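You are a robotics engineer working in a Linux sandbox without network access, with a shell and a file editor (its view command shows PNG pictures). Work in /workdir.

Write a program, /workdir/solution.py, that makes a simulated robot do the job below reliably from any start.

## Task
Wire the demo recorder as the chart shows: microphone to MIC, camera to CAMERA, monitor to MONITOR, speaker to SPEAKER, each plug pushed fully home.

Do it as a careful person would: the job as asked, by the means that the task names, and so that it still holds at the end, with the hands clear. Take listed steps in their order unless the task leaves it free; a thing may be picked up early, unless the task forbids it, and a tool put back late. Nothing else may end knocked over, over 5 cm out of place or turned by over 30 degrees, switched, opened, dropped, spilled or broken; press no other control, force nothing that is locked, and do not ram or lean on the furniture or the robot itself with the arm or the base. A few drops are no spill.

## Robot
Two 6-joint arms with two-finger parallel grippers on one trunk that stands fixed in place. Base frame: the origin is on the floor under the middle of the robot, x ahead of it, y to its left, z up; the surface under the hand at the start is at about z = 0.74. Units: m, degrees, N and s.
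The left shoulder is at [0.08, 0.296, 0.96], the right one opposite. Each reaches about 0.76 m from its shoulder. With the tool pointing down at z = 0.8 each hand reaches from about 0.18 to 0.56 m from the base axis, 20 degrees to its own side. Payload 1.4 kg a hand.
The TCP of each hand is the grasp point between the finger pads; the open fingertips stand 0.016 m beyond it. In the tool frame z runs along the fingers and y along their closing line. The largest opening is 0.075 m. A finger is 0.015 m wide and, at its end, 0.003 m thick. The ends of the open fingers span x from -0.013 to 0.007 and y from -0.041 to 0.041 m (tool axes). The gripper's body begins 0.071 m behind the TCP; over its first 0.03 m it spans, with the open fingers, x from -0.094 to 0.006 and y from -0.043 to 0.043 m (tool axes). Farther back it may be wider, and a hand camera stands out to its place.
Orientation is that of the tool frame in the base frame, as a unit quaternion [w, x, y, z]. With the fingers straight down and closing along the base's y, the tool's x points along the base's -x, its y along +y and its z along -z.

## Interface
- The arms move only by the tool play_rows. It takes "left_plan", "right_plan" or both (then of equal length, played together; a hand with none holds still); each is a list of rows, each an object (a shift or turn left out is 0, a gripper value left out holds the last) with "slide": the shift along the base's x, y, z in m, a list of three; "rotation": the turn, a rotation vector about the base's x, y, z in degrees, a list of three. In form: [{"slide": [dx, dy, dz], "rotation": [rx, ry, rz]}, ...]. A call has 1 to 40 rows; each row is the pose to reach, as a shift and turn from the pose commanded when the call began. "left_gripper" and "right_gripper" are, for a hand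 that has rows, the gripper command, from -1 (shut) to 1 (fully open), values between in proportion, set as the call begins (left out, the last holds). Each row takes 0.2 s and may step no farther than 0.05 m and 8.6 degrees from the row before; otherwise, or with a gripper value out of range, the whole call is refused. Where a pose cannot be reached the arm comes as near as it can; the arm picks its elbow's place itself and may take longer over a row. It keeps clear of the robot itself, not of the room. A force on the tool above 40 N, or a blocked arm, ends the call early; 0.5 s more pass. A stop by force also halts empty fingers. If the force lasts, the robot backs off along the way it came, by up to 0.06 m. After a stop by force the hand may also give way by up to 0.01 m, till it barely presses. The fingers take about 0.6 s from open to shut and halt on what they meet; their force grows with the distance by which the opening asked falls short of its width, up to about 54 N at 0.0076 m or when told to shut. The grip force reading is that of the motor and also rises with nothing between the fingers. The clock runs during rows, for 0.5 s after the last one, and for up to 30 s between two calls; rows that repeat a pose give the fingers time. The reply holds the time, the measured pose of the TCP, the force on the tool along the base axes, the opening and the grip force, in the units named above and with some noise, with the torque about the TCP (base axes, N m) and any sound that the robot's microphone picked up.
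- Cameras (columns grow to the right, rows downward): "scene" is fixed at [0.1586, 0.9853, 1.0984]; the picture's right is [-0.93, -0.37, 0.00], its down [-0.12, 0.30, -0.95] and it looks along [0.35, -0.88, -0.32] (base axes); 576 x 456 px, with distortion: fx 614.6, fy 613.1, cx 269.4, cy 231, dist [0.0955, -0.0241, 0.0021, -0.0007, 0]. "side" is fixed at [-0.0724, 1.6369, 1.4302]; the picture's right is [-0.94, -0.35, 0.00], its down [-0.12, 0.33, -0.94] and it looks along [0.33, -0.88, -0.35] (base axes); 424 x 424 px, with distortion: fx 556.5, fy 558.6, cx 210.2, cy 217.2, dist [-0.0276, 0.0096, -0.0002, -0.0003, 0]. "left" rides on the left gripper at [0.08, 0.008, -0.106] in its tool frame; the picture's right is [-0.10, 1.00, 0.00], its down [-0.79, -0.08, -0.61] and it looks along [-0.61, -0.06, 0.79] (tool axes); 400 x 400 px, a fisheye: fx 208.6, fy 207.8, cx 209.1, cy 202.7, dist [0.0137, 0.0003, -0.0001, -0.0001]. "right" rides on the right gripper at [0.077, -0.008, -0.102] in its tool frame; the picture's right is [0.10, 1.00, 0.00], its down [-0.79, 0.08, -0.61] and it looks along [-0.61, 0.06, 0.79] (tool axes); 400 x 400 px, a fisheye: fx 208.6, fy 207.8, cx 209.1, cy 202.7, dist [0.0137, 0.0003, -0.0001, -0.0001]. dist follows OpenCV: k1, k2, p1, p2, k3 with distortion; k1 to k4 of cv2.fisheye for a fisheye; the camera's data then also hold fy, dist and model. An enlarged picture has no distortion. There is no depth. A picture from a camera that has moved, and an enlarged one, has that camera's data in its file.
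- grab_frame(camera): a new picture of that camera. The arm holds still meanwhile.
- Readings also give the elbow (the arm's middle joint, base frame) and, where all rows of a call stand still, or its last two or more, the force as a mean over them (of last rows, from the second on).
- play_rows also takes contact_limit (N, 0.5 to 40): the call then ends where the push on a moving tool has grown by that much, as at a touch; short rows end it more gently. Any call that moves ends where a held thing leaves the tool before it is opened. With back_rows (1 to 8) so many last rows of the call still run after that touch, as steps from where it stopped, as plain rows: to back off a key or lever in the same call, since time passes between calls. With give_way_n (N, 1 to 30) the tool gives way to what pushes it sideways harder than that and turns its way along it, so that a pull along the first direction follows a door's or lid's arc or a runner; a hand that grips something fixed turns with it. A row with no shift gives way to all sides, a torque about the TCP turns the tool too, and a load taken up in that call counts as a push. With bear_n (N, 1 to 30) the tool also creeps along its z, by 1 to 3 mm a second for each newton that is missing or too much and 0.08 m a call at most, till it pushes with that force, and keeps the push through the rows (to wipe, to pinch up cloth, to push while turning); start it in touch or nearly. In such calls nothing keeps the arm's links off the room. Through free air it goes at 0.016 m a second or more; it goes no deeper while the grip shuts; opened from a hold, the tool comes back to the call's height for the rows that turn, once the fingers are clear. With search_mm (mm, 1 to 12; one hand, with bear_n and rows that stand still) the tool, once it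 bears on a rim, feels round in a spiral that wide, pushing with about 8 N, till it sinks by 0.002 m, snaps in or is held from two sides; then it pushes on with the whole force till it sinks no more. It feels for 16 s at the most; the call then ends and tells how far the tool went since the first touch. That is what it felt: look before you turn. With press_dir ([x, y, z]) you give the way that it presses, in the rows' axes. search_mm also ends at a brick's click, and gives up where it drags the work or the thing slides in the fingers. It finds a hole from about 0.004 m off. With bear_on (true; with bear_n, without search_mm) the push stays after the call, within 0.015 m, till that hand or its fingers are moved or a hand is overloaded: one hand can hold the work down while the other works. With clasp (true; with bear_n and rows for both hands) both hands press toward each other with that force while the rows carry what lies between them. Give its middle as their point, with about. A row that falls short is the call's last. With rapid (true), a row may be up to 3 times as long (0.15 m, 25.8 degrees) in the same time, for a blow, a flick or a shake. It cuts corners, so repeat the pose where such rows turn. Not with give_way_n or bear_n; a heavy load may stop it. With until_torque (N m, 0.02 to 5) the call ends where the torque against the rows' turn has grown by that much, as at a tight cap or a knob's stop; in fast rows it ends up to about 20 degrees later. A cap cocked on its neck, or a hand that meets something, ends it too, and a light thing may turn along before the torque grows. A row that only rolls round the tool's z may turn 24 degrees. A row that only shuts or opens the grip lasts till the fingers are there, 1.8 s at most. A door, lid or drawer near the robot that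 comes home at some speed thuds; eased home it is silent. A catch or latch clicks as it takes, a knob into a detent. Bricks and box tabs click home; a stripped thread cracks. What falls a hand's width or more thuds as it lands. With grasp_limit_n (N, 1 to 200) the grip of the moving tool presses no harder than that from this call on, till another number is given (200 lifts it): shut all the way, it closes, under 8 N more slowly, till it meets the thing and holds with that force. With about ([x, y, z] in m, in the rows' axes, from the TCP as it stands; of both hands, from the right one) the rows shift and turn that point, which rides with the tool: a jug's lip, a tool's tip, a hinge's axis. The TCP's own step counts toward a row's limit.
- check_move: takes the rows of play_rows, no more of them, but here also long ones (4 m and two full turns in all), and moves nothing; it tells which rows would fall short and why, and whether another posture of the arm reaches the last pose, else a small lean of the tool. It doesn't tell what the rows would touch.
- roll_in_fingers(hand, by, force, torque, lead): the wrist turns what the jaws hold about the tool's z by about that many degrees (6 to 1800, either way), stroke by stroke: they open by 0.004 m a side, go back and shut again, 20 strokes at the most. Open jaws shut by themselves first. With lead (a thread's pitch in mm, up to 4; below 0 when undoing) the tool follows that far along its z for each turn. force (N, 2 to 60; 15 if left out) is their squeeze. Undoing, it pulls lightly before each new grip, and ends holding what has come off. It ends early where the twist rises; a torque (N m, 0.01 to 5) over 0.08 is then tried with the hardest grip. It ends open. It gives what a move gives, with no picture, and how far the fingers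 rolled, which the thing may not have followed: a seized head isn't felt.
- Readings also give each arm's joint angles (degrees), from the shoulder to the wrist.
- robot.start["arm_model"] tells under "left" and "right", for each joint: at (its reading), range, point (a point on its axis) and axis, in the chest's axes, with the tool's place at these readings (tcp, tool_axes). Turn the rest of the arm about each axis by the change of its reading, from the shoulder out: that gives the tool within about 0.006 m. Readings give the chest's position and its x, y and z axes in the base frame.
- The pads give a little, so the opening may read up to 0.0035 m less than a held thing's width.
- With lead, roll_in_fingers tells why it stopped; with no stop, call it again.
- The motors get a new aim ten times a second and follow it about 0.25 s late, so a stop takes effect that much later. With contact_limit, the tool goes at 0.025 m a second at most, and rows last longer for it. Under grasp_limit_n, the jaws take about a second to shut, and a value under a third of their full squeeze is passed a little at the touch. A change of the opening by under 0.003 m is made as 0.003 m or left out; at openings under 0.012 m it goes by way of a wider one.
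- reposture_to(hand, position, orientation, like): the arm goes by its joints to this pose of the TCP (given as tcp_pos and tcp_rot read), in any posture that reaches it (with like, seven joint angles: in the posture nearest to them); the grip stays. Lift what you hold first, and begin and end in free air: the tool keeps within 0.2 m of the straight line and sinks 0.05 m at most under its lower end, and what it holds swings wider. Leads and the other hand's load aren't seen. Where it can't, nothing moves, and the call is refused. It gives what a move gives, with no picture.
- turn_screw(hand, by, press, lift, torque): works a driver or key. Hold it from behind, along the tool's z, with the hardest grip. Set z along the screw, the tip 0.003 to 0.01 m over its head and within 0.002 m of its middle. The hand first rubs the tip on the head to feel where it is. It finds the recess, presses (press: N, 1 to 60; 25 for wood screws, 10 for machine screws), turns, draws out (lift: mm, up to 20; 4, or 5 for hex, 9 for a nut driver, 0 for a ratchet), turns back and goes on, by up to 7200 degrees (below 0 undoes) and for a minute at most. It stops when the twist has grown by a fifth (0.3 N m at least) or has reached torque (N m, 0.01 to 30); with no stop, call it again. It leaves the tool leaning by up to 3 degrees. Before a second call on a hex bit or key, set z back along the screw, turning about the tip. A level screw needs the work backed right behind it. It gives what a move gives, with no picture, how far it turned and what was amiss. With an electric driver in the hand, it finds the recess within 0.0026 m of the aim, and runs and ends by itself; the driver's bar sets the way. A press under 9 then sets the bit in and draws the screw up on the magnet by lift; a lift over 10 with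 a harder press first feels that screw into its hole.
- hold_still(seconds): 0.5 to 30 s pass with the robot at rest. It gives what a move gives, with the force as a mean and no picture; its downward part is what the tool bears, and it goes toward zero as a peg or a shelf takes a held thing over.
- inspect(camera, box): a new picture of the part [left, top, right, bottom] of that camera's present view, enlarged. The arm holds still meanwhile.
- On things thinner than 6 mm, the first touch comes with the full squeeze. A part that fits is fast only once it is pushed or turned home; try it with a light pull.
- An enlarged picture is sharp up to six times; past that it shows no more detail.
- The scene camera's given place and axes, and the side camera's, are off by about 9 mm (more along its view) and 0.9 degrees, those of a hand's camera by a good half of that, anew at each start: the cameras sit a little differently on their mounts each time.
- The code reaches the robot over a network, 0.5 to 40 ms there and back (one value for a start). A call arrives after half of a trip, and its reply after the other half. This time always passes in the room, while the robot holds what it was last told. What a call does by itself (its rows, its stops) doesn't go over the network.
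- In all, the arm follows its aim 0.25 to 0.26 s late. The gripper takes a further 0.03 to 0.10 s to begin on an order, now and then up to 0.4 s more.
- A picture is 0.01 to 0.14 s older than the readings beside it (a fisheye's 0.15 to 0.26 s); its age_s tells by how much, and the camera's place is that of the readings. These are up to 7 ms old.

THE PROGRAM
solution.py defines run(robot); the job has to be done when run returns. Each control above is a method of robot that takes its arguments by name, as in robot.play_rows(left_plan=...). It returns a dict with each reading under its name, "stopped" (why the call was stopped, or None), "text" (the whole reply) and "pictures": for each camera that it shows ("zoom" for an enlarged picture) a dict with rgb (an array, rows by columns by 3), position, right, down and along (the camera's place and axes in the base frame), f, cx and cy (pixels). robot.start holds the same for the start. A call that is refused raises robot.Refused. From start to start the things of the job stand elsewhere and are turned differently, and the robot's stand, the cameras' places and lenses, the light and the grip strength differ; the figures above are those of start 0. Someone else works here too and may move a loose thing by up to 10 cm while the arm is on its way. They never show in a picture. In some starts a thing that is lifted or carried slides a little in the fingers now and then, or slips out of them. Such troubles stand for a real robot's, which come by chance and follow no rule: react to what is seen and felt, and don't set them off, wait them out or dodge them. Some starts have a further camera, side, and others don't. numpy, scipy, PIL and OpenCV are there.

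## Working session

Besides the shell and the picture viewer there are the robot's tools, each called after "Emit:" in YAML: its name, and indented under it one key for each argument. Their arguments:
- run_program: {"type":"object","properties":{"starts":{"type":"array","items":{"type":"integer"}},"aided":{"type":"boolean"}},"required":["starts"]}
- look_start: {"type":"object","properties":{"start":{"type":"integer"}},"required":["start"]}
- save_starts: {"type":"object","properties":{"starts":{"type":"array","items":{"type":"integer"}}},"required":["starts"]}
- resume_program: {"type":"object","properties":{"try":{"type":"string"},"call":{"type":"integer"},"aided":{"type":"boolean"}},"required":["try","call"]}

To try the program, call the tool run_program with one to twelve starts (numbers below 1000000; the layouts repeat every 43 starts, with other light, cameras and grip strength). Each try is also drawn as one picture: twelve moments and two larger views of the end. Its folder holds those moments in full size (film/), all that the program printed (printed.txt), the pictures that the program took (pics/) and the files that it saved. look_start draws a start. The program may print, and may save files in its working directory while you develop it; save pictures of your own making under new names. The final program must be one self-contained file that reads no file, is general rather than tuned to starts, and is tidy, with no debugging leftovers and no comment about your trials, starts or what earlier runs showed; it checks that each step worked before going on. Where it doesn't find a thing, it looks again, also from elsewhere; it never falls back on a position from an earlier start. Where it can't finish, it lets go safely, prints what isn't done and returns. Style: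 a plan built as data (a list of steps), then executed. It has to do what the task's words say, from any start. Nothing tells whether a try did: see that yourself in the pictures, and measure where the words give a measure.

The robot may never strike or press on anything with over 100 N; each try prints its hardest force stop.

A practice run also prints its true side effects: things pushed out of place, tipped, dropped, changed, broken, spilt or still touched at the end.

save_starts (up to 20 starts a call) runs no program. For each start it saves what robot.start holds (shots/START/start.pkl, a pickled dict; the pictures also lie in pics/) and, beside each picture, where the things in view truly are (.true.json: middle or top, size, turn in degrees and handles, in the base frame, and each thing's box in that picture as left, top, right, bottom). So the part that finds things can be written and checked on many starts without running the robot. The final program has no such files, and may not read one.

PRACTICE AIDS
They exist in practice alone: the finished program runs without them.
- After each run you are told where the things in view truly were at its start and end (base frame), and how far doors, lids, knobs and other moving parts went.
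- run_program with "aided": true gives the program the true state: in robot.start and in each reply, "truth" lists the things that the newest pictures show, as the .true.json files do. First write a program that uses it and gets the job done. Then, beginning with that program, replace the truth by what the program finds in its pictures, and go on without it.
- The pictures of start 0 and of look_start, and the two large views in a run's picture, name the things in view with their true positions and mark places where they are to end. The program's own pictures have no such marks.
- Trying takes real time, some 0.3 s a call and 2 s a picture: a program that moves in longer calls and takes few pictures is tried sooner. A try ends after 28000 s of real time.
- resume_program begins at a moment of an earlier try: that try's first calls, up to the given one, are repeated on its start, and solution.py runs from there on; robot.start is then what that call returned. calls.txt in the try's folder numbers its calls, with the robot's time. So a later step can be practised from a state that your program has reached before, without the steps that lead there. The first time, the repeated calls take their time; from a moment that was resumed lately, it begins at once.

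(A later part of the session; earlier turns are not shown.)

```bash
cd /workdir && ls && wc -l src/*.py && cat tools/build.sh && cat src/a_geometry.py
```

```text
dev
out
pics
runs
shots
solution.py
src
src_v1
src_v2
src_v3
src_v4
src_v5
src_v6
src_v7
src_v8
src_v9
start0
tools
  213 src/a_geometry.py
  152 src/b_panels.py
  433 src/c_arm.py
  185 src/d_plugs.py
  702 src/e_job.py
   22 src/z_run.py
 1707 total
#!/bin/bash
# build.sh [extra files]: concatenate src parts (+ extras) into solution.py and dev/lib.py
cd /workdir; cat src/[a-y]_*.py > dev/lib.py; cat dev/lib.py "$@" > solution.py; python3 -c "import ast;ast.parse(open('solution.py').read())"
"""Wires the demo recorder: four leads, eight plugs, each pushed home by the nearer arm.

All planning is done in the row frame: its origin lies on the bench under the middle of the recorder's
panel, x points into the devices, y to the left and z up. Lengths are in metres, headings in degrees.
Each arm learns where it truly is in that frame from the lettering on the panels.
"""
import functools
import itertools
from collections import Counter, namedtuple
from contextlib import suppress

import cv2
import numpy as np
from PIL import Image, ImageDraw, ImageFont
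from scipy.spatial.transform import Rotation

BENCH_HEIGHT = 0.74
SOCKET_HEIGHT = 0.04
BENCH_EDGE, BENCH_SIDE = -0.205, 0.6
# Boxes round the devices: their cases, the microphone, camera, monitor and speaker on them, and the chart behind.
FIXTURES = [((0, 0.125), (-0.298, 0.293), (0, 0.069)), ((0.068, 0.12), (0.238, 0.272), (0, 0.26)),
            ((0.052, 0.145), (0.14, 0.192), (0, 0.18)), ((0.055, 0.125), (-0.295, -0.115), (0, 0.15)),
            ((0.15, 0.35), (-0.25, 0.25), (0, 0.28))]
DEG = np.pi / 180


class Trouble(Exception):
    """A step did not work out."""


class Cramped(Trouble):
    """A cable lies where the fingers have to go."""


class Missed(Trouble):
    """The plug is still well held, but has not found its socket."""


# ---------------------------------------------------------------- geometry

def pose(position=(0, 0, 0), turn=(0, 0, 0)):
    """Rigid transform from a position and a rotation vector or matrix."""
    result = np.eye(4)
    turn = np.asarray(turn, float)
    result[:3, :3] = turn if turn.ndim == 2 else cv2.Rodrigues(turn)[0]
    result[:3, 3] = position
    return result


def inverse(frame):
    return pose(-frame[:3, 3] @ frame[:3, :3], frame[:3, :3].T)


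def apply(frame, points):
    return np.asarray(points) @ frame[:3, :3].T + frame[:3, 3]


def gap(goal, now):
    """Shift and rotation vector that lead from one pose to another, in their common axes."""
    return np.r_[goal[:3, 3] - now[:3, 3], Rotation.from_matrix(goal[:3, :3] @ now[:3, :3].T).as_rotvec()]


def level(x, y, z, heading):
    return pose((x, y, z), (0, 0, heading * DEG))


def heading_of(frame):
    return np.arctan2(frame[1, 0], frame[0, 0]) / DEG


def wrap(degrees):
    return (degrees + 180) % 360 - 180


def unit(vectors):
    return vectors / np.linalg.norm(vectors, axis=-1, keepdims=True)


def corners(xs, ys, zs):
    return np.array([(x, y, z) for x in xs for y in ys for z in zs], float)


def distance_to(boxes, points):
    """Least distance from the points to the boxes, below zero inside one."""
    boxes = np.asarray(boxes)
    outside = np.maximum(boxes[..., 0] - points[:, None], points[:, None] - boxes[..., 1])
    return (np.linalg.norm(np.maximum(outside, 0), axis=2) + np.minimum(outside.max(2), 0)).min()


def fit(residual, prior, covariance, start=None, outlier=3.0, rounds=8):
    """Robust Gauss-Newton fit of whitened residuals under a Gaussian prior: estimate and its covariance."""
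    root = np.linalg.cholesky(covariance)
    now = np.zeros(len(prior)) if start is None else np.linalg.solve(root, start - prior)
    for turn in range(rounds):
        error = residual(prior + root @ now)
        slope = np.array([residual(prior + root @ now + 1e-3 * column) - error for column in root.T]).T / 1e-3
        weight = 1 / (1 + (error / max(outlier, 2.5 * np.median(np.abs(error)))) ** 2)
        normal = slope.T @ (weight[:, None] * slope) + np.eye(len(prior))
        step = np.linalg.solve(normal, slope.T @ (weight * error) + now)
        now -= step
        if step @ normal @ step < 0.02:
            break
    return prior + root @ now, root @ np.linalg.inv(normal) @ root.T


class View:
    """A picture with its lens; `read` is the camera's pose as reported, `frame` the best known one."""

    def __init__(self, picture):
        self.rgb = np.asarray(picture["rgb"], np.float32)
        left, _, right = np.linalg.svd(np.array([picture["right"], picture["down"], picture["along"]], float).T)
        self.read = self.frame = pose(picture["position"], left @ right)
        self.focal = np.array([picture["f"], picture.get("fy", picture["f"])])
        self.centre = np.array([picture["cx"], picture["cy"]]) - 0.5
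        self.size = np.array(self.rgb.shape[1::-1])
        self.model = picture.get("model")
        self.dist = picture.get("dist")

    def local(self, points):
        return (np.asarray(points) - self.frame[:3, 3]) @ self.frame[:3, :3]

    def pixels(self, local):
        k = self.dist
        if self.model == "fisheye":
            radius = np.hypot(local[..., 0], local[..., 1]) + 1e-12
            angle = np.arctan2(radius, local[..., 2])
            bent = angle * np.polyval([k[3], k[2], k[1], k[0], 1], np.minimum(angle, 1.6) ** 2)
            flat = local[..., :2] * (bent / radius)[..., None]
        else:
            flat = local[..., :2] / np.maximum(local[..., 2:], 1e-4)
            if self.model:
                flat = flat * np.polyval([k[4], k[1], k[0], 1], np.minimum((flat ** 2).sum(-1), 1))[..., None]
        return flat * self.focal + self.centre

    def project(self, points):
        return self.pixels(self.local(points))

    def sees(self, points, margin=3):
        pixels = self.project(points)
        inside = ((pixels > margin) & (pixels < self.size - 1 - margin)).all(-1)
        if self.model == "fisheye":
            inside &= np.linalg.norm(pixels - self.size / 2, axis=-1) < 0.52 * self.size[0]
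        return inside

    def sample(self, points, image=None):
        pixels = np.float32(self.project(points))
        return cv2.remap(self.rgb if image is None else image, pixels[..., 0], pixels[..., 1], cv2.INTER_LINEAR)

    def cover(self, solids):
        """Mask of the pixels that these convex solids (arrays of corner points) cover."""
        mask = np.zeros(self.rgb.shape[:2], np.uint8)
        for solid in solids:
            local = self.local(solid)
            if self.model != "fisheye":
                local = local[local[:, 2] > 0.005]
            if len(local) > 2:
                outline = cv2.convexHull(np.int32(np.clip(self.pixels(local), -3000, 3000) * 8))
                cv2.fillConvexPoly(mask, outline, 1, shift=3)
        return mask > 0


class Chain:
    """Kinematics of one arm as its motors see it; joint angles in radians."""

    def __init__(self, model, chest):
        self.used = [k for k, axis in enumerate(model["axis"]) if np.any(axis)]
        self.rest = np.array(model["at"])[self.used] * DEG
        self.limits = np.array(model["range"])[self.used] * DEG
        self.points = apply(chest, model["point"])[self.used]
        self.axes = unit(np.array(model["axis"])[self.used]) @ chest[:3, :3].T
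        left, _, right = np.linalg.svd(np.array(model["tool_axes"]).T)
        self.tool = chest @ pose(model["tcp"], left @ right)

    def forward(self, joints):
        """Pose of the tool, and a point on each joint's axis with its direction."""
        frame, points, axes = np.eye(4), [], []
        for point, axis, angle in zip(self.points, self.axes, joints - self.rest):
            points.append(frame[:3, :3] @ point + frame[:3, 3])
            axes.append(frame[:3, :3] @ axis)
            turn = cv2.Rodrigues(axis * angle)[0]
            frame = frame @ pose(point - turn @ point, turn)
        return frame @ self.tool, np.array(points), np.array(axes)

    def facing(self, point):
        """A plain posture that is turned toward a point."""
        (x, y), (x0, y0) = point[:2] - self.points[0, :2], self.tool[:2, 3] - self.points[0, :2]
        turn = np.arctan2(x0 * y - y0 * x, x0 * x + y0 * y)
        return np.r_[self.rest[0] + turn * self.axes[0, 2], self.rest[1:5], 0]

    def solve(self, goal, joints):
        """Joint angles nearest to the goal, and by how much (m) they miss it."""
        for _ in range(40):
            tool, points, axes = self.forward(joints)
            error = gap(goal, tool) * [1, 1, 1, 0.2, 0.2, 0.2]
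            if np.linalg.norm(error) < 2e-5:
                break
            slope = np.vstack([np.cross(axes, tool[:3, 3] - points).T, 0.2 * axes.T])
            step = np.linalg.solve(slope.T @ slope + (2e-5 + error @ error) * np.eye(6), slope.T @ error)
            moved = np.clip(joints + step / max(1, np.abs(step).max() / 0.4), *self.limits.T)
            if np.abs(moved - joints).max() < 2e-5:
                break
            joints = moved
        return joints, np.linalg.norm(error)

    def load(self, joints):
        """Rough torque of gravity on each joint."""
        tool, points, axes = self.forward(joints)
        masses = ((1, points[1:3].mean(0), 1.2), (2, points[2:4].mean(0), 1.0), (3, points[4], 0.4),
                  (4, points[5], 0.35), (5, apply(tool, (-0.035, 0, -0.1)), 0.7))
        torque = np.zeros(6)
        for last, place, mass in masses:
            torque[:last + 1] += 9.81 * mass * np.cross(place - points, axes)[:last + 1, 2]
        return torque
```

```bash
cd /workdir && cat src/c_arm.py
```

```text
# ---------------------------------------------------------------- an arm, its camera and its calibration

FULL_OPENING = 0.075
TILT = 32
# The grip frame sits where the fingertips hold a plug, x along the plug; the tool leans forward over it.
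TOOL_IN_GRIP = pose(turn=(0, -TILT * DEG, 0)) @ pose(turn=np.diag([-1.0, 1, -1])) @ pose((0, 0, -0.012))
GRIP_IN_TOOL = inverse(TOOL_IN_GRIP)
FRICTION = np.array([0.37, 0.38, 0.36, 0.63, 0.63, 0.6]) * DEG
FRICTION_PER_LOAD = 0.1 * DEG
STIFFNESS = np.array([80, 80, 80, 10, 10, 10])
STAND_TOP = ((-0.3, 0.16), (-0.43, 0.43), (0, 0.857))
FINGERTIP, WRIST = np.array([0.005, 0.0015, 0.016]), np.array([-0.044, 0, -0.17])
# With less leeway than this the robot is asked whether it can take a posture.
SAFE_LEEWAY = 0.03
# Changes to a pose that can't be taken, least first: ahead, up, share of the turn to the arm's own heading, pitch.
CHANGES = sorted(itertools.product((0, 0.015, 0.03, 0.045, -0.03, -0.06), (0, 0.025, 0.05), (0, 0.2, 0.5, 1),
                                   (0, -8, -16, -28, 12, 24, 40, 56)),
                 key=lambda change: np.abs(change) @ (35, 45, 3, 0.06))

# Calibration: stand (shift, turn), joint offsets, joint sag, camera mount (shift, turn), play (shift, turn).
STAND, OFFSETS, SAG, MOUNT, PLAY = (slice(k, k + 6) for k in range(0, 30, 6))
CALIBRATION_MEAN = np.r_[np.zeros(12), np.array([0, 0.04, 0.04, 0.6, 0.3, 0]) * DEG, np.zeros(12)]
CALIBRATION_SPREAD = np.r_[0.03, 0.03, 0.008, np.array([1.0, 1.2, 4]) * DEG,
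                           np.array([0.1, 1.5, 1.5, 2.5, 2.5, 2.5]) * DEG,
                           np.array([0.01, 0.08, 0.08, 0.4, 0.7, 0.01]) * DEG,
                           0.005, 0.005, 0.01, np.full(3, 0.55 * DEG),
                           np.full(3, 0.0008), np.full(3, 0.25 * DEG)]
BENT_SPREAD = np.r_[np.full(3, 0.005), np.full(3, 1.5 * DEG)]


def grip_pose(x, y, z, heading, pitch=0, roll=0):
    """A pose of the grip frame; a positive pitch lifts its nose."""
    return pose((x, y, z), Rotation.from_euler("ZYX", (heading, -pitch, roll), degrees=True).as_matrix())


def as_plan(rows):
    return [{"slide": row[:3].tolist(), "rotation": (row[3:] / DEG).tolist()} for row in rows]


def hand_solids(opening, margin):
    """Convex solids, in the tool frame, that enclose the fingers and the gripper's body."""
    inner = opening / 2 - margin
    sections = ((0.016 + margin, -0.0055, 0.0065, 0.003), (-0.023, -0.043, 0.007, 0.016),
                (-0.037, -0.062, 0.007, 0.022), (-0.048, -0.095, 0.007, 0.026), (-0.07, -0.095, 0.007, 0.03))
    rings = [corners((front - margin, back + margin), (inner, inner + thickness + 2 * margin), (z,))
             for z, front, back, thickness in sections]
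    fingers = [np.vstack(pair) * (1, side, 1) for side in (1, -1) for pair in zip(rings, rings[1:])]
    slices = np.linspace(-0.06, 0.06, 5)
    return fingers + [corners((-0.094, 0.012 + margin), ys, (-0.2, -0.062 + margin)) for ys in zip(slices, slices[1:])]


@functools.lru_cache(None)
def hand_points(opening):
    """Points all over the hand, its wrist and its camera, in the tool frame."""
    solids = hand_solids(opening, 0.0)[:8] + [corners((-0.094, 0.006), (-0.045, 0.045), (-0.1, -0.062)),
                                              corners((-0.08, -0.008), (-0.036, 0.036), (-0.24, -0.1)),
                                              corners((0.065, 0.1), (-0.025, 0.025), (-0.125, -0.09))]
    shares = np.linspace(0, 1, 5)[:, None, None, None]
    points = [(solid[:, None] * shares + solid * (1 - shares)).reshape(-1, 3) for solid in solids]
    points = np.vstack(points)
    return points[np.unique(np.round(points / 0.008), axis=0, return_index=True)[1]]


def find_fingertip(view, tool, opening, side):
    """Pixel of one fingertip in an enlarged picture that shows it against the bench, or None."""
    tip = apply(tool, (FINGERTIP + (0, opening / 2, 0)) * (1, side, 1))
    outward = unit(view.project(tip + 0.01 * tool[:3, 2]) - view.project(tip))
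    image = cv2.GaussianBlur(view.rgb, (0, 0), 1.2)
    reach = np.dstack(np.meshgrid(*map(np.arange, view.size))) @ outward
    bench = np.median(image[reach > np.percentile(reach, 70), 0])
    dark = cv2.morphologyEx(np.uint8(image[..., 0] < 0.62 * bench), cv2.MORPH_OPEN, np.ones((3, 3)))
    count, labels = cv2.connectedComponents(dark)
    sizes = np.bincount(labels[reach < np.percentile(reach, 25)], minlength=count)[1:]
    if not sizes.size or not 0.03 < (labels == 1 + sizes.argmax()).mean() < 0.6:
        return None
    finger = labels == 1 + sizes.argmax()
    millimetre = view.focal[0] * 0.001 / view.local(tip)[2]
    end = reach[finger].max()
    nose = np.argwhere(finger & (reach > end - 1.5 * millimetre))[:, ::-1]
    if nose.min() < 3 or nose.max() > view.size[0] - 4 or np.ptp(nose[:, 0]) > 7 * millimetre:
        return None
    middle = nose.mean(0)
    return middle + outward * (end - middle @ outward)


class Arm:
    """One arm: where it truly is in the row frame, how to get it somewhere, and what its camera sees."""

    def __init__(self, robot, readings, name, obstacles):
        self.robot, self.readings, self.name, self.obstacles = robot, readings, name, obstacles
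        self.side = 1 if name == "left" else -1
        self.chain = Chain(readings["arm_model"][name],
                           pose(readings["chest position"], np.array(readings["chest axes"]).T))
        self.assume(np.eye(4))
        self.camera = inverse(self.tool_read) @ View(readings["pictures"][name]).read
        self.aim, self.lead, self.sag = self.joints, np.zeros(6), np.zeros(6)
        self.heard_snap = False

    # -- readings

    def reading(self, what):
        return np.array(self.readings[f"{self.name}_{what}"], float)

    @property
    def opening(self):
        return float(self.reading("width"))

    @property
    def tool_read(self):
        return pose(self.reading("tcp_pos"), Rotation.from_quat(np.roll(self.reading("tcp_rot"), -1)).as_matrix())

    @property
    def joints(self):
        return self.chain.solve(self.tool_read, self.reading("joint angles")[self.chain.used] * DEG)[0]

    @property
    def grip(self):
        """True pose of the grip frame."""
        return self.model(self.joints)(self.state) @ GRIP_IN_TOOL

    # -- calibration

    def assume(self, row):
        """Begins the calibration anew, from a guess of the row frame's pose in the base frame."""
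        self.row, self.state, self.covariance = row, CALIBRATION_MEAN.copy(), np.diag(CALIBRATION_SPREAD ** 2)

    def model(self, joints):
        """The true pose of the tool at these joint readings, as a function of the calibration."""
        load, shoulder = self.chain.load(joints), pose(self.chain.points[0])
        before, after = inverse(self.row) @ shoulder, inverse(shoulder)

        def tool(state):
            bent = self.chain.forward(joints + state[OFFSETS] + state[SAG] * load)[0]
            return before @ pose(*state[STAND].reshape(2, 3)) @ after @ bent @ pose(*state[PLAY].reshape(2, 3))
        return tool

    def mount(self, state):
        """Pose of the camera in the tool frame."""
        return self.camera @ pose(*state[MOUNT].reshape(2, 3))

    def camera_model(self, view):
        joints = self.chain.solve(view.read @ inverse(self.camera), self.joints)[0]
        tool = self.model(joints)
        return lambda state: tool(state) @ self.mount(state)

    def forget_play(self, before):
        """After a move the play in the joints has settled anew, the more so the longer the move was."""
        step = gap(self.tool_read, before)
        keep = np.ones(len(self.state))
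        keep[PLAY] = 0.93 * np.exp(-np.linalg.norm(step[:3]) / 0.15 - np.linalg.norm(step[3:]) / 0.7)
        self.state = self.state * keep
        self.covariance = self.covariance * np.outer(keep, keep) + np.diag((1 - keep ** 2) * CALIBRATION_SPREAD ** 2)

    def register(self, view, search=0.005, least=4, bent=False):
        """Refines the calibration on the lettering in a picture; True if enough of that was seen.

        An arm that pushes, or is stretched far, may be `bent` well beyond its usual play.
        """
        camera, state, prior = self.camera_model(view), self.state.copy(), self.covariance.copy()
        prior[PLAY, PLAY] += bent * np.diag(BENT_SPREAD ** 2)
        view.frame = camera(state)
        hidden = self.hidden(view, 0.0)
        if search > 0.008:
            state[:3] -= self.row[:3, :3] @ common_shift(view, search, hidden)[1]
        for radius in (0.012, 0.007, 0.004) if search > 0.008 else (search,):
            view.frame = camera(state)
            found = sight_marks(view, radius, hidden)
            if len(found) < least:
                break
            state, covariance = fit(lambda trial: sighting_errors(camera(trial), found).ravel(),
                                    self.state, prior, state)
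        agreed = (np.linalg.norm(sighting_errors(camera(state), found), axis=1) < 3).sum() if found else 0
        good = agreed >= max(least, 0.6 * len(found))
        if good:
            self.state, self.covariance = state, covariance
        view.frame = camera(self.state)
        return good

    def locate(self, search=0.005):
        """Takes a picture to make sure of where the hand is; True if the lettering told that."""
        view = self.look()
        return self.register(view, search) or self.register(view, 0.03, 9, bent=True)

    def grip_under_load(self, search):
        """Pose of the grip while it pushes and the arm bends, from a picture; None if too little is seen."""
        saved = self.state, self.covariance
        grip = self.grip if self.register(self.look(), search, bent=True) else None
        self.state, self.covariance = saved
        return grip

    def calibrate_fingertips(self):
        """Refines the camera's mount on the two open fingertips; True if both were seen where they can be."""
        found = []
        for side in (1, -1):
            tip = (FINGERTIP + (0, self.opening / 2, 0)) * (1, side, 1)
            view = self.zoom(apply(self.grip @ TOOL_IN_GRIP, tip), 0.024)
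            pixel = find_fingertip(view, view.frame @ inverse(self.mount(self.state)), self.opening, side)
            if pixel is None:
                return False
            found.append(Sighting(tip, unit(np.r_[(pixel - view.centre) / view.focal, 1]), 0.002))
        state, covariance = fit(lambda trial: sighting_errors(self.mount(trial), found).ravel(),
                                self.state, self.covariance, outlier=100)
        change = (state - self.state)[MOUNT]
        if change @ np.linalg.solve(self.covariance[MOUNT, MOUNT], change) > 30:
            return False
        self.state, self.covariance = state, covariance
        return True

    # -- pictures

    def placed(self, picture):
        view = View(picture)
        view.frame = self.camera_model(view)(self.state)
        return view

    def look(self):
        return self.placed(self.robot.grab_frame(camera=self.name)["pictures"][self.name])

    def zoom(self, point, radius):
        """An enlarged picture of a ball about a point."""
        lens = View(self.readings["pictures"][self.name])
        lens.frame = self.grip @ TOOL_IN_GRIP @ self.mount(self.state)
        half = np.clip(lens.focal[0] * radius / np.linalg.norm(lens.local(point)), 24, 120)
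        x, y = np.clip(lens.project(point), half + 1, lens.size - half - 1)
        box = [int(round(edge)) for edge in (x - half, y - half, x + half, y + half)]
        return self.placed(self.robot.inspect(camera=self.name, box=box)["pictures"]["zoom"])

    def hidden(self, view, margin):
        """Mask of the pixels that the hand itself covers in its own picture."""
        tool = view.frame @ inverse(self.mount(self.state))
        return view.cover(apply(tool, solid) for solid in hand_solids(self.opening, margin))

    # -- motion

    def joints_for(self, grip, joints):
        """Joint readings, near to these, at which the grip truly has this pose, and by how much (m) they miss it."""
        for _ in range(2):
            error = inverse(self.model(joints)(self.state) @ inverse(self.chain.forward(joints)[0]))
            joints, miss = self.chain.solve(error @ grip @ TOOL_IN_GRIP, joints)
        return joints, miss

    def command(self, call, **arguments):
        before = self.tool_read
        reply = call(**arguments)
        self.readings.update({key: value for key, value in reply.items() if key != "pictures"})
        self.forget_play(before)
        return reply

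    def play(self, rows, opening=None, **options):
        if opening is not None:
            options[f"{self.name}_gripper"] = float(np.clip(2 * opening / FULL_OPENING - 1, -1, 1))
        return self.command(self.robot.play_rows, **{f"{self.name}_plan": as_plan(rows)}, **options)

    def sagged(self, joints):
        return np.clip(joints + self.sag, *(self.chain.limits + (1.2 * DEG, -1.2 * DEG)).T)

    def follow(self, targets, rest=2, **options):
        """Sends the motors through these aims (joint angles), with what the arm sags added."""
        aims = [self.chain.forward(self.aim)[0]]
        for target in targets:
            before, self.aim = self.aim, self.sagged(target)
            step = gap(self.chain.forward(self.aim)[0], aims[-1])
            parts = int(max(np.linalg.norm(step[:3]) / 0.042, np.linalg.norm(step[3:]) / (7.8 * DEG))) + 1
            aims += [self.chain.forward(aim)[0] for aim in np.linspace(before, self.aim, parts + 1)[1:]]
        aims += aims[-1:] * rest
        while len(aims) > 1:
            count = next((k for k in range(2, len(aims)) if k > 40
                          or np.linalg.norm(gap(aims[k], aims[0])[3:]) > 150 * DEG), len(aims))
            reply = self.play([gap(goal, aims[0]) for goal in aims[1:count]], **options)
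            self.heard_snap |= "snap" in reply["text"]
            if reply["stopped"] or "out of reach" in reply["text"]:
                self.aim, self.lead = self.joints, np.zeros(6)
                raise Trouble(f"the {self.name} arm was stopped: {reply['stopped'] or 'out of reach'}")
            aims = aims[count - 1:]

    def led(self, path):
        """Aims for a list of joint readings: each joint is led by its friction in the way that it moves."""
        anchor, aims = self.joints, []
        friction = FRICTION + FRICTION_PER_LOAD * np.abs(self.chain.load(path[-1]))
        for joints in path:
            moving = np.abs(joints - anchor) > 0.08 * DEG
            self.lead = np.where(moving, np.sign(joints - anchor) * friction, self.lead)
            anchor = np.where(moving, joints, anchor)
            aims.append(anchor + self.lead)
        return aims

    def drive(self, path, touching=False, **options):
        """Follows a list of joint readings; where it ends in free air, it notes how much the arm sags there."""
        self.follow(self.led(path), **options)
        if not touching and np.abs(self.joints - path[-1]).max() < 3 * DEG:
            self.sag = self.sag + 0.85 * (path[-1] - self.joints)

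    def confirms(self, path):
        """Whether the robot, asked without moving, would get through this list of joint readings."""
        now, (aims, self.lead) = self.chain.forward(self.aim)[0], (self.led(path), self.lead)
        rows = [gap(self.chain.forward(self.sagged(aim))[0], now) for aim in aims[::-1 - len(aims) // 40][::-1]]
        for before, row in zip(rows, rows[1:]):
            if row[3:] @ before[3:] < -4:
                row[3:] -= 360 * DEG * unit(row[3:])
        try:
            return "short" not in self.robot.check_move(**{f"{self.name}_plan": as_plan(rows)})["text"]
        except self.robot.Refused:
            return False

    def strain(self, point, force):
        """How far the aim has to lie beyond the joints for this force (row frame) at a point of the hand."""
        _, points, axes = self.chain.forward(self.joints)
        to_read = self.tool_read @ GRIP_IN_TOOL @ inverse(self.grip)
        return np.cross(axes, apply(to_read, point) - points) @ to_read[:3, :3] @ force / STIFFNESS

    def relax(self):
        self.follow([self.joints])
        self.lead = np.zeros(6)

    def azimuth(self, point):
        """The heading from the shoulder to a point."""
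        aside = np.asarray(point)[:2] - apply(inverse(self.row), self.chain.points[0])[:2]
        return np.arctan2(aside[1], aside[0]) / DEG

    def numbers(self, grip):
        """The arguments of grip_pose for a pose, with the heading that lies within the wrist's half turn."""
        heading, dip, roll = Rotation.from_matrix(grip[:3, :3]).as_euler("ZYX", degrees=True)
        ahead = self.azimuth(grip[:3, 3])
        return np.r_[grip[:3, 3], ahead + wrap(heading - ahead), -dip, roll]

    def clearance(self, grip, opening):
        """Distance from the hand, and from the motor that stands out of the wrist, to the devices and their plugs."""
        tool = grip @ TOOL_IN_GRIP
        wrist = apply(tool, WRIST)
        motor = wrist + 0.065 * unit(np.cross(tool[:3, 2], level(0, 0, 0, self.azimuth(wrist))[:3, 1]))
        return min(distance_to(self.obstacles, apply(tool, hand_points(round(opening, 3)))),
                   distance_to(self.obstacles, motor[None]) - 0.034)

    def leeway(self, joints, opening):
        """How far (m) a posture keeps from the robot's own body and from the ends of the joints."""
        tool, hand = self.chain.forward(joints)[0], hand_points(round(opening, 3))
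        camera = apply(tool @ self.camera, [(0, 0, -0.02)])
        *aside, up = camera[0] - self.chain.points[0]
        return min(distance_to([STAND_TOP], apply(tool, hand[hand[:, 0] < 0.05])),
                   distance_to([STAND_TOP], camera) - 0.016,
                   np.hypot(*aside) - np.interp(up, (-0.03, 0.01), (0.065, 0.08)),
                   np.linalg.norm((tool[:3, 3] - self.chain.points[0])[:2]) - 0.115,
                   0.3 * (np.minimum(joints - self.chain.limits[:, 0], self.chain.limits[:, 1] - joints).min() - DEG),
                   0.1 * (joints[2] - 20 * DEG))

    def posture(self, grip):
        """Joint readings for a pose, or None."""
        joints, miss = self.joints_for(grip, self.chain.facing(apply(self.row, grip[:3, 3])))
        return joints if miss < 0.0005 else None

    def room(self, grip, opening):
        """The leeway of the posture for a pose; far below zero if there is none."""
        joints = self.posture(grip)
        return -1 if joints is None else self.leeway(joints, opening)

    def suits(self, grip, opening, clear=0.008, spare=0.005):
        """Whether the arm can take a pose, so clear of the devices and with so much leeway."""
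        room = self.room(grip, opening) if self.clearance(grip, opening) > clear else -1
        if not spare < room < SAFE_LEEWAY:
            return room > spare
        joints, inward = self.posture(grip), -level(0, 0, 0, self.azimuth(grip[:3, 3]))[:3, 0]
        closer = self.joints_for(pose(spare * (inward - (0, 0, 1))) @ grip, joints)[0]
        unfolded = [np.r_[each[0], 10 * DEG, 90 * DEG, each[3:]] for each in (self.joints, joints)]
        return self.confirms([*np.linspace(*unfolded, 6), (unfolded[1] + joints) / 2, joints, closer])

    def nearest(self, x, y, z, heading, pitch, opening=FULL_OPENING, clear=0.008):
        """The pose that suits the arm with the least change from the one wished for."""
        turn = wrap(self.azimuth((x, y)) - heading)
        for ahead, up, share, lean in CHANGES:
            grip = grip_pose(x + ahead, y, z + up, heading + share * turn, pitch + lean)
            if self.suits(grip, opening, clear):
                return grip
        raise Trouble(f"the {self.name} arm can't get there")

    def route(self, goals, stride=0.024, margin=0.012, spare=-0.004):
        """Joint readings along straight lines through these poses, eased at the end; None if the way is not free."""
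        stops, path, opening, leeways = [self.numbers(self.grip)], [self.joints], self.opening, []
        margin = min(margin, *(self.clearance(grip, opening) - 0.002 for grip in (self.grip, goals[-1])))
        spare = min(spare, self.leeway(path[0], opening) - 0.002, max(self.room(goals[-1], opening) - 0.002, -0.004))
        for goal in map(self.numbers, goals):
            length = max(np.linalg.norm((goal - stops[-1])[:3]), 0.27 * DEG * np.linalg.norm((goal - stops[-1])[3:]))
            stops += list(np.linspace(stops[-1], goal, int(length / stride) + 2)[1:])
        if length > 0.008:
            stops[-1:] = [stops[-2] + share * (stops[-1] - stops[-2]) for share in (0.6, 0.9, 1)]
        for grip in (grip_pose(*stop) for stop in stops[1:]):
            joints, miss = self.joints_for(grip, path[-1])
            leeways.append(self.leeway(joints, opening))
            if miss > 0.0005 or self.clearance(grip, opening) < margin or leeways[-1] < spare:
                return None
            path.append(joints)
        return path[1:] if min(leeways) > SAFE_LEEWAY or self.confirms(path[1:]) else None

    def go(self, *goals, stride=0.024, touching=False):
        path = self.route(goals, stride)
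        if path is None:
            raise Trouble("the way is not free")
        self.drive(path, touching)

    def ways(self, goal):
        """Lists of poses that lead to a pose by way of the free air over the bench, the plainest first."""
        start, end = self.numbers(self.grip), self.numbers(goal)
        middle, heights = (start + end) / 2, (0.075, 0.11, 0.16, 0.21)
        detours = [[]] + [[np.r_[x, stop[1:4], pitch, 0] for stop in stops] for x, pitch, stops in (
            (-0.13, -20, [middle]), (-0.08, -10, [middle]), (-0.13, -20, [start, end]), (-0.06, -30, [middle]))]
        for height, vias in itertools.product(heights, detours):
            stops = [np.r_[stop[:2], max(stop[2], height), stop[3:]] for stop in (start, *vias, end)]
            yield [grip_pose(*stop) for stop in stops[int(start[2] >= height):]] + [goal] * int(end[2] < height)
        count = 3 + int(np.linalg.norm((end - start)[:3]) / 0.04 + abs(end - start)[3] / 40)
        for height in heights:
            with suppress(Trouble):
                yield [self.nearest(x, y, max(z, height), heading, pitch, self.opening, 0.014)
                       for x, y, z, heading, pitch, _ in np.linspace(start, end, count)] + [goal]

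    def travel(self, goal, opening=None):
        """Goes to a pose by a free way, with the fingers no wider apart than they are to be there."""
        self.narrow(opening or FULL_OPENING)
        ways = itertools.tee(self.ways(goal))
        paths = (self.route(goals, spare=spare) for spare, each in zip((0.005, -0.003), ways) for goals in each)
        path = next(filter(None, paths), None)
        if path is None:
            raise Trouble("no way leads there")
        self.drive(path)
        if opening and opening > self.opening + 0.003:
            self.set_opening(opening)

    def narrow(self, opening):
        if self.opening > opening + 0.003:
            self.set_opening(opening)

    def set_opening(self, opening, **options):
        self.play([np.zeros(6)] * 4, opening, **options)
```

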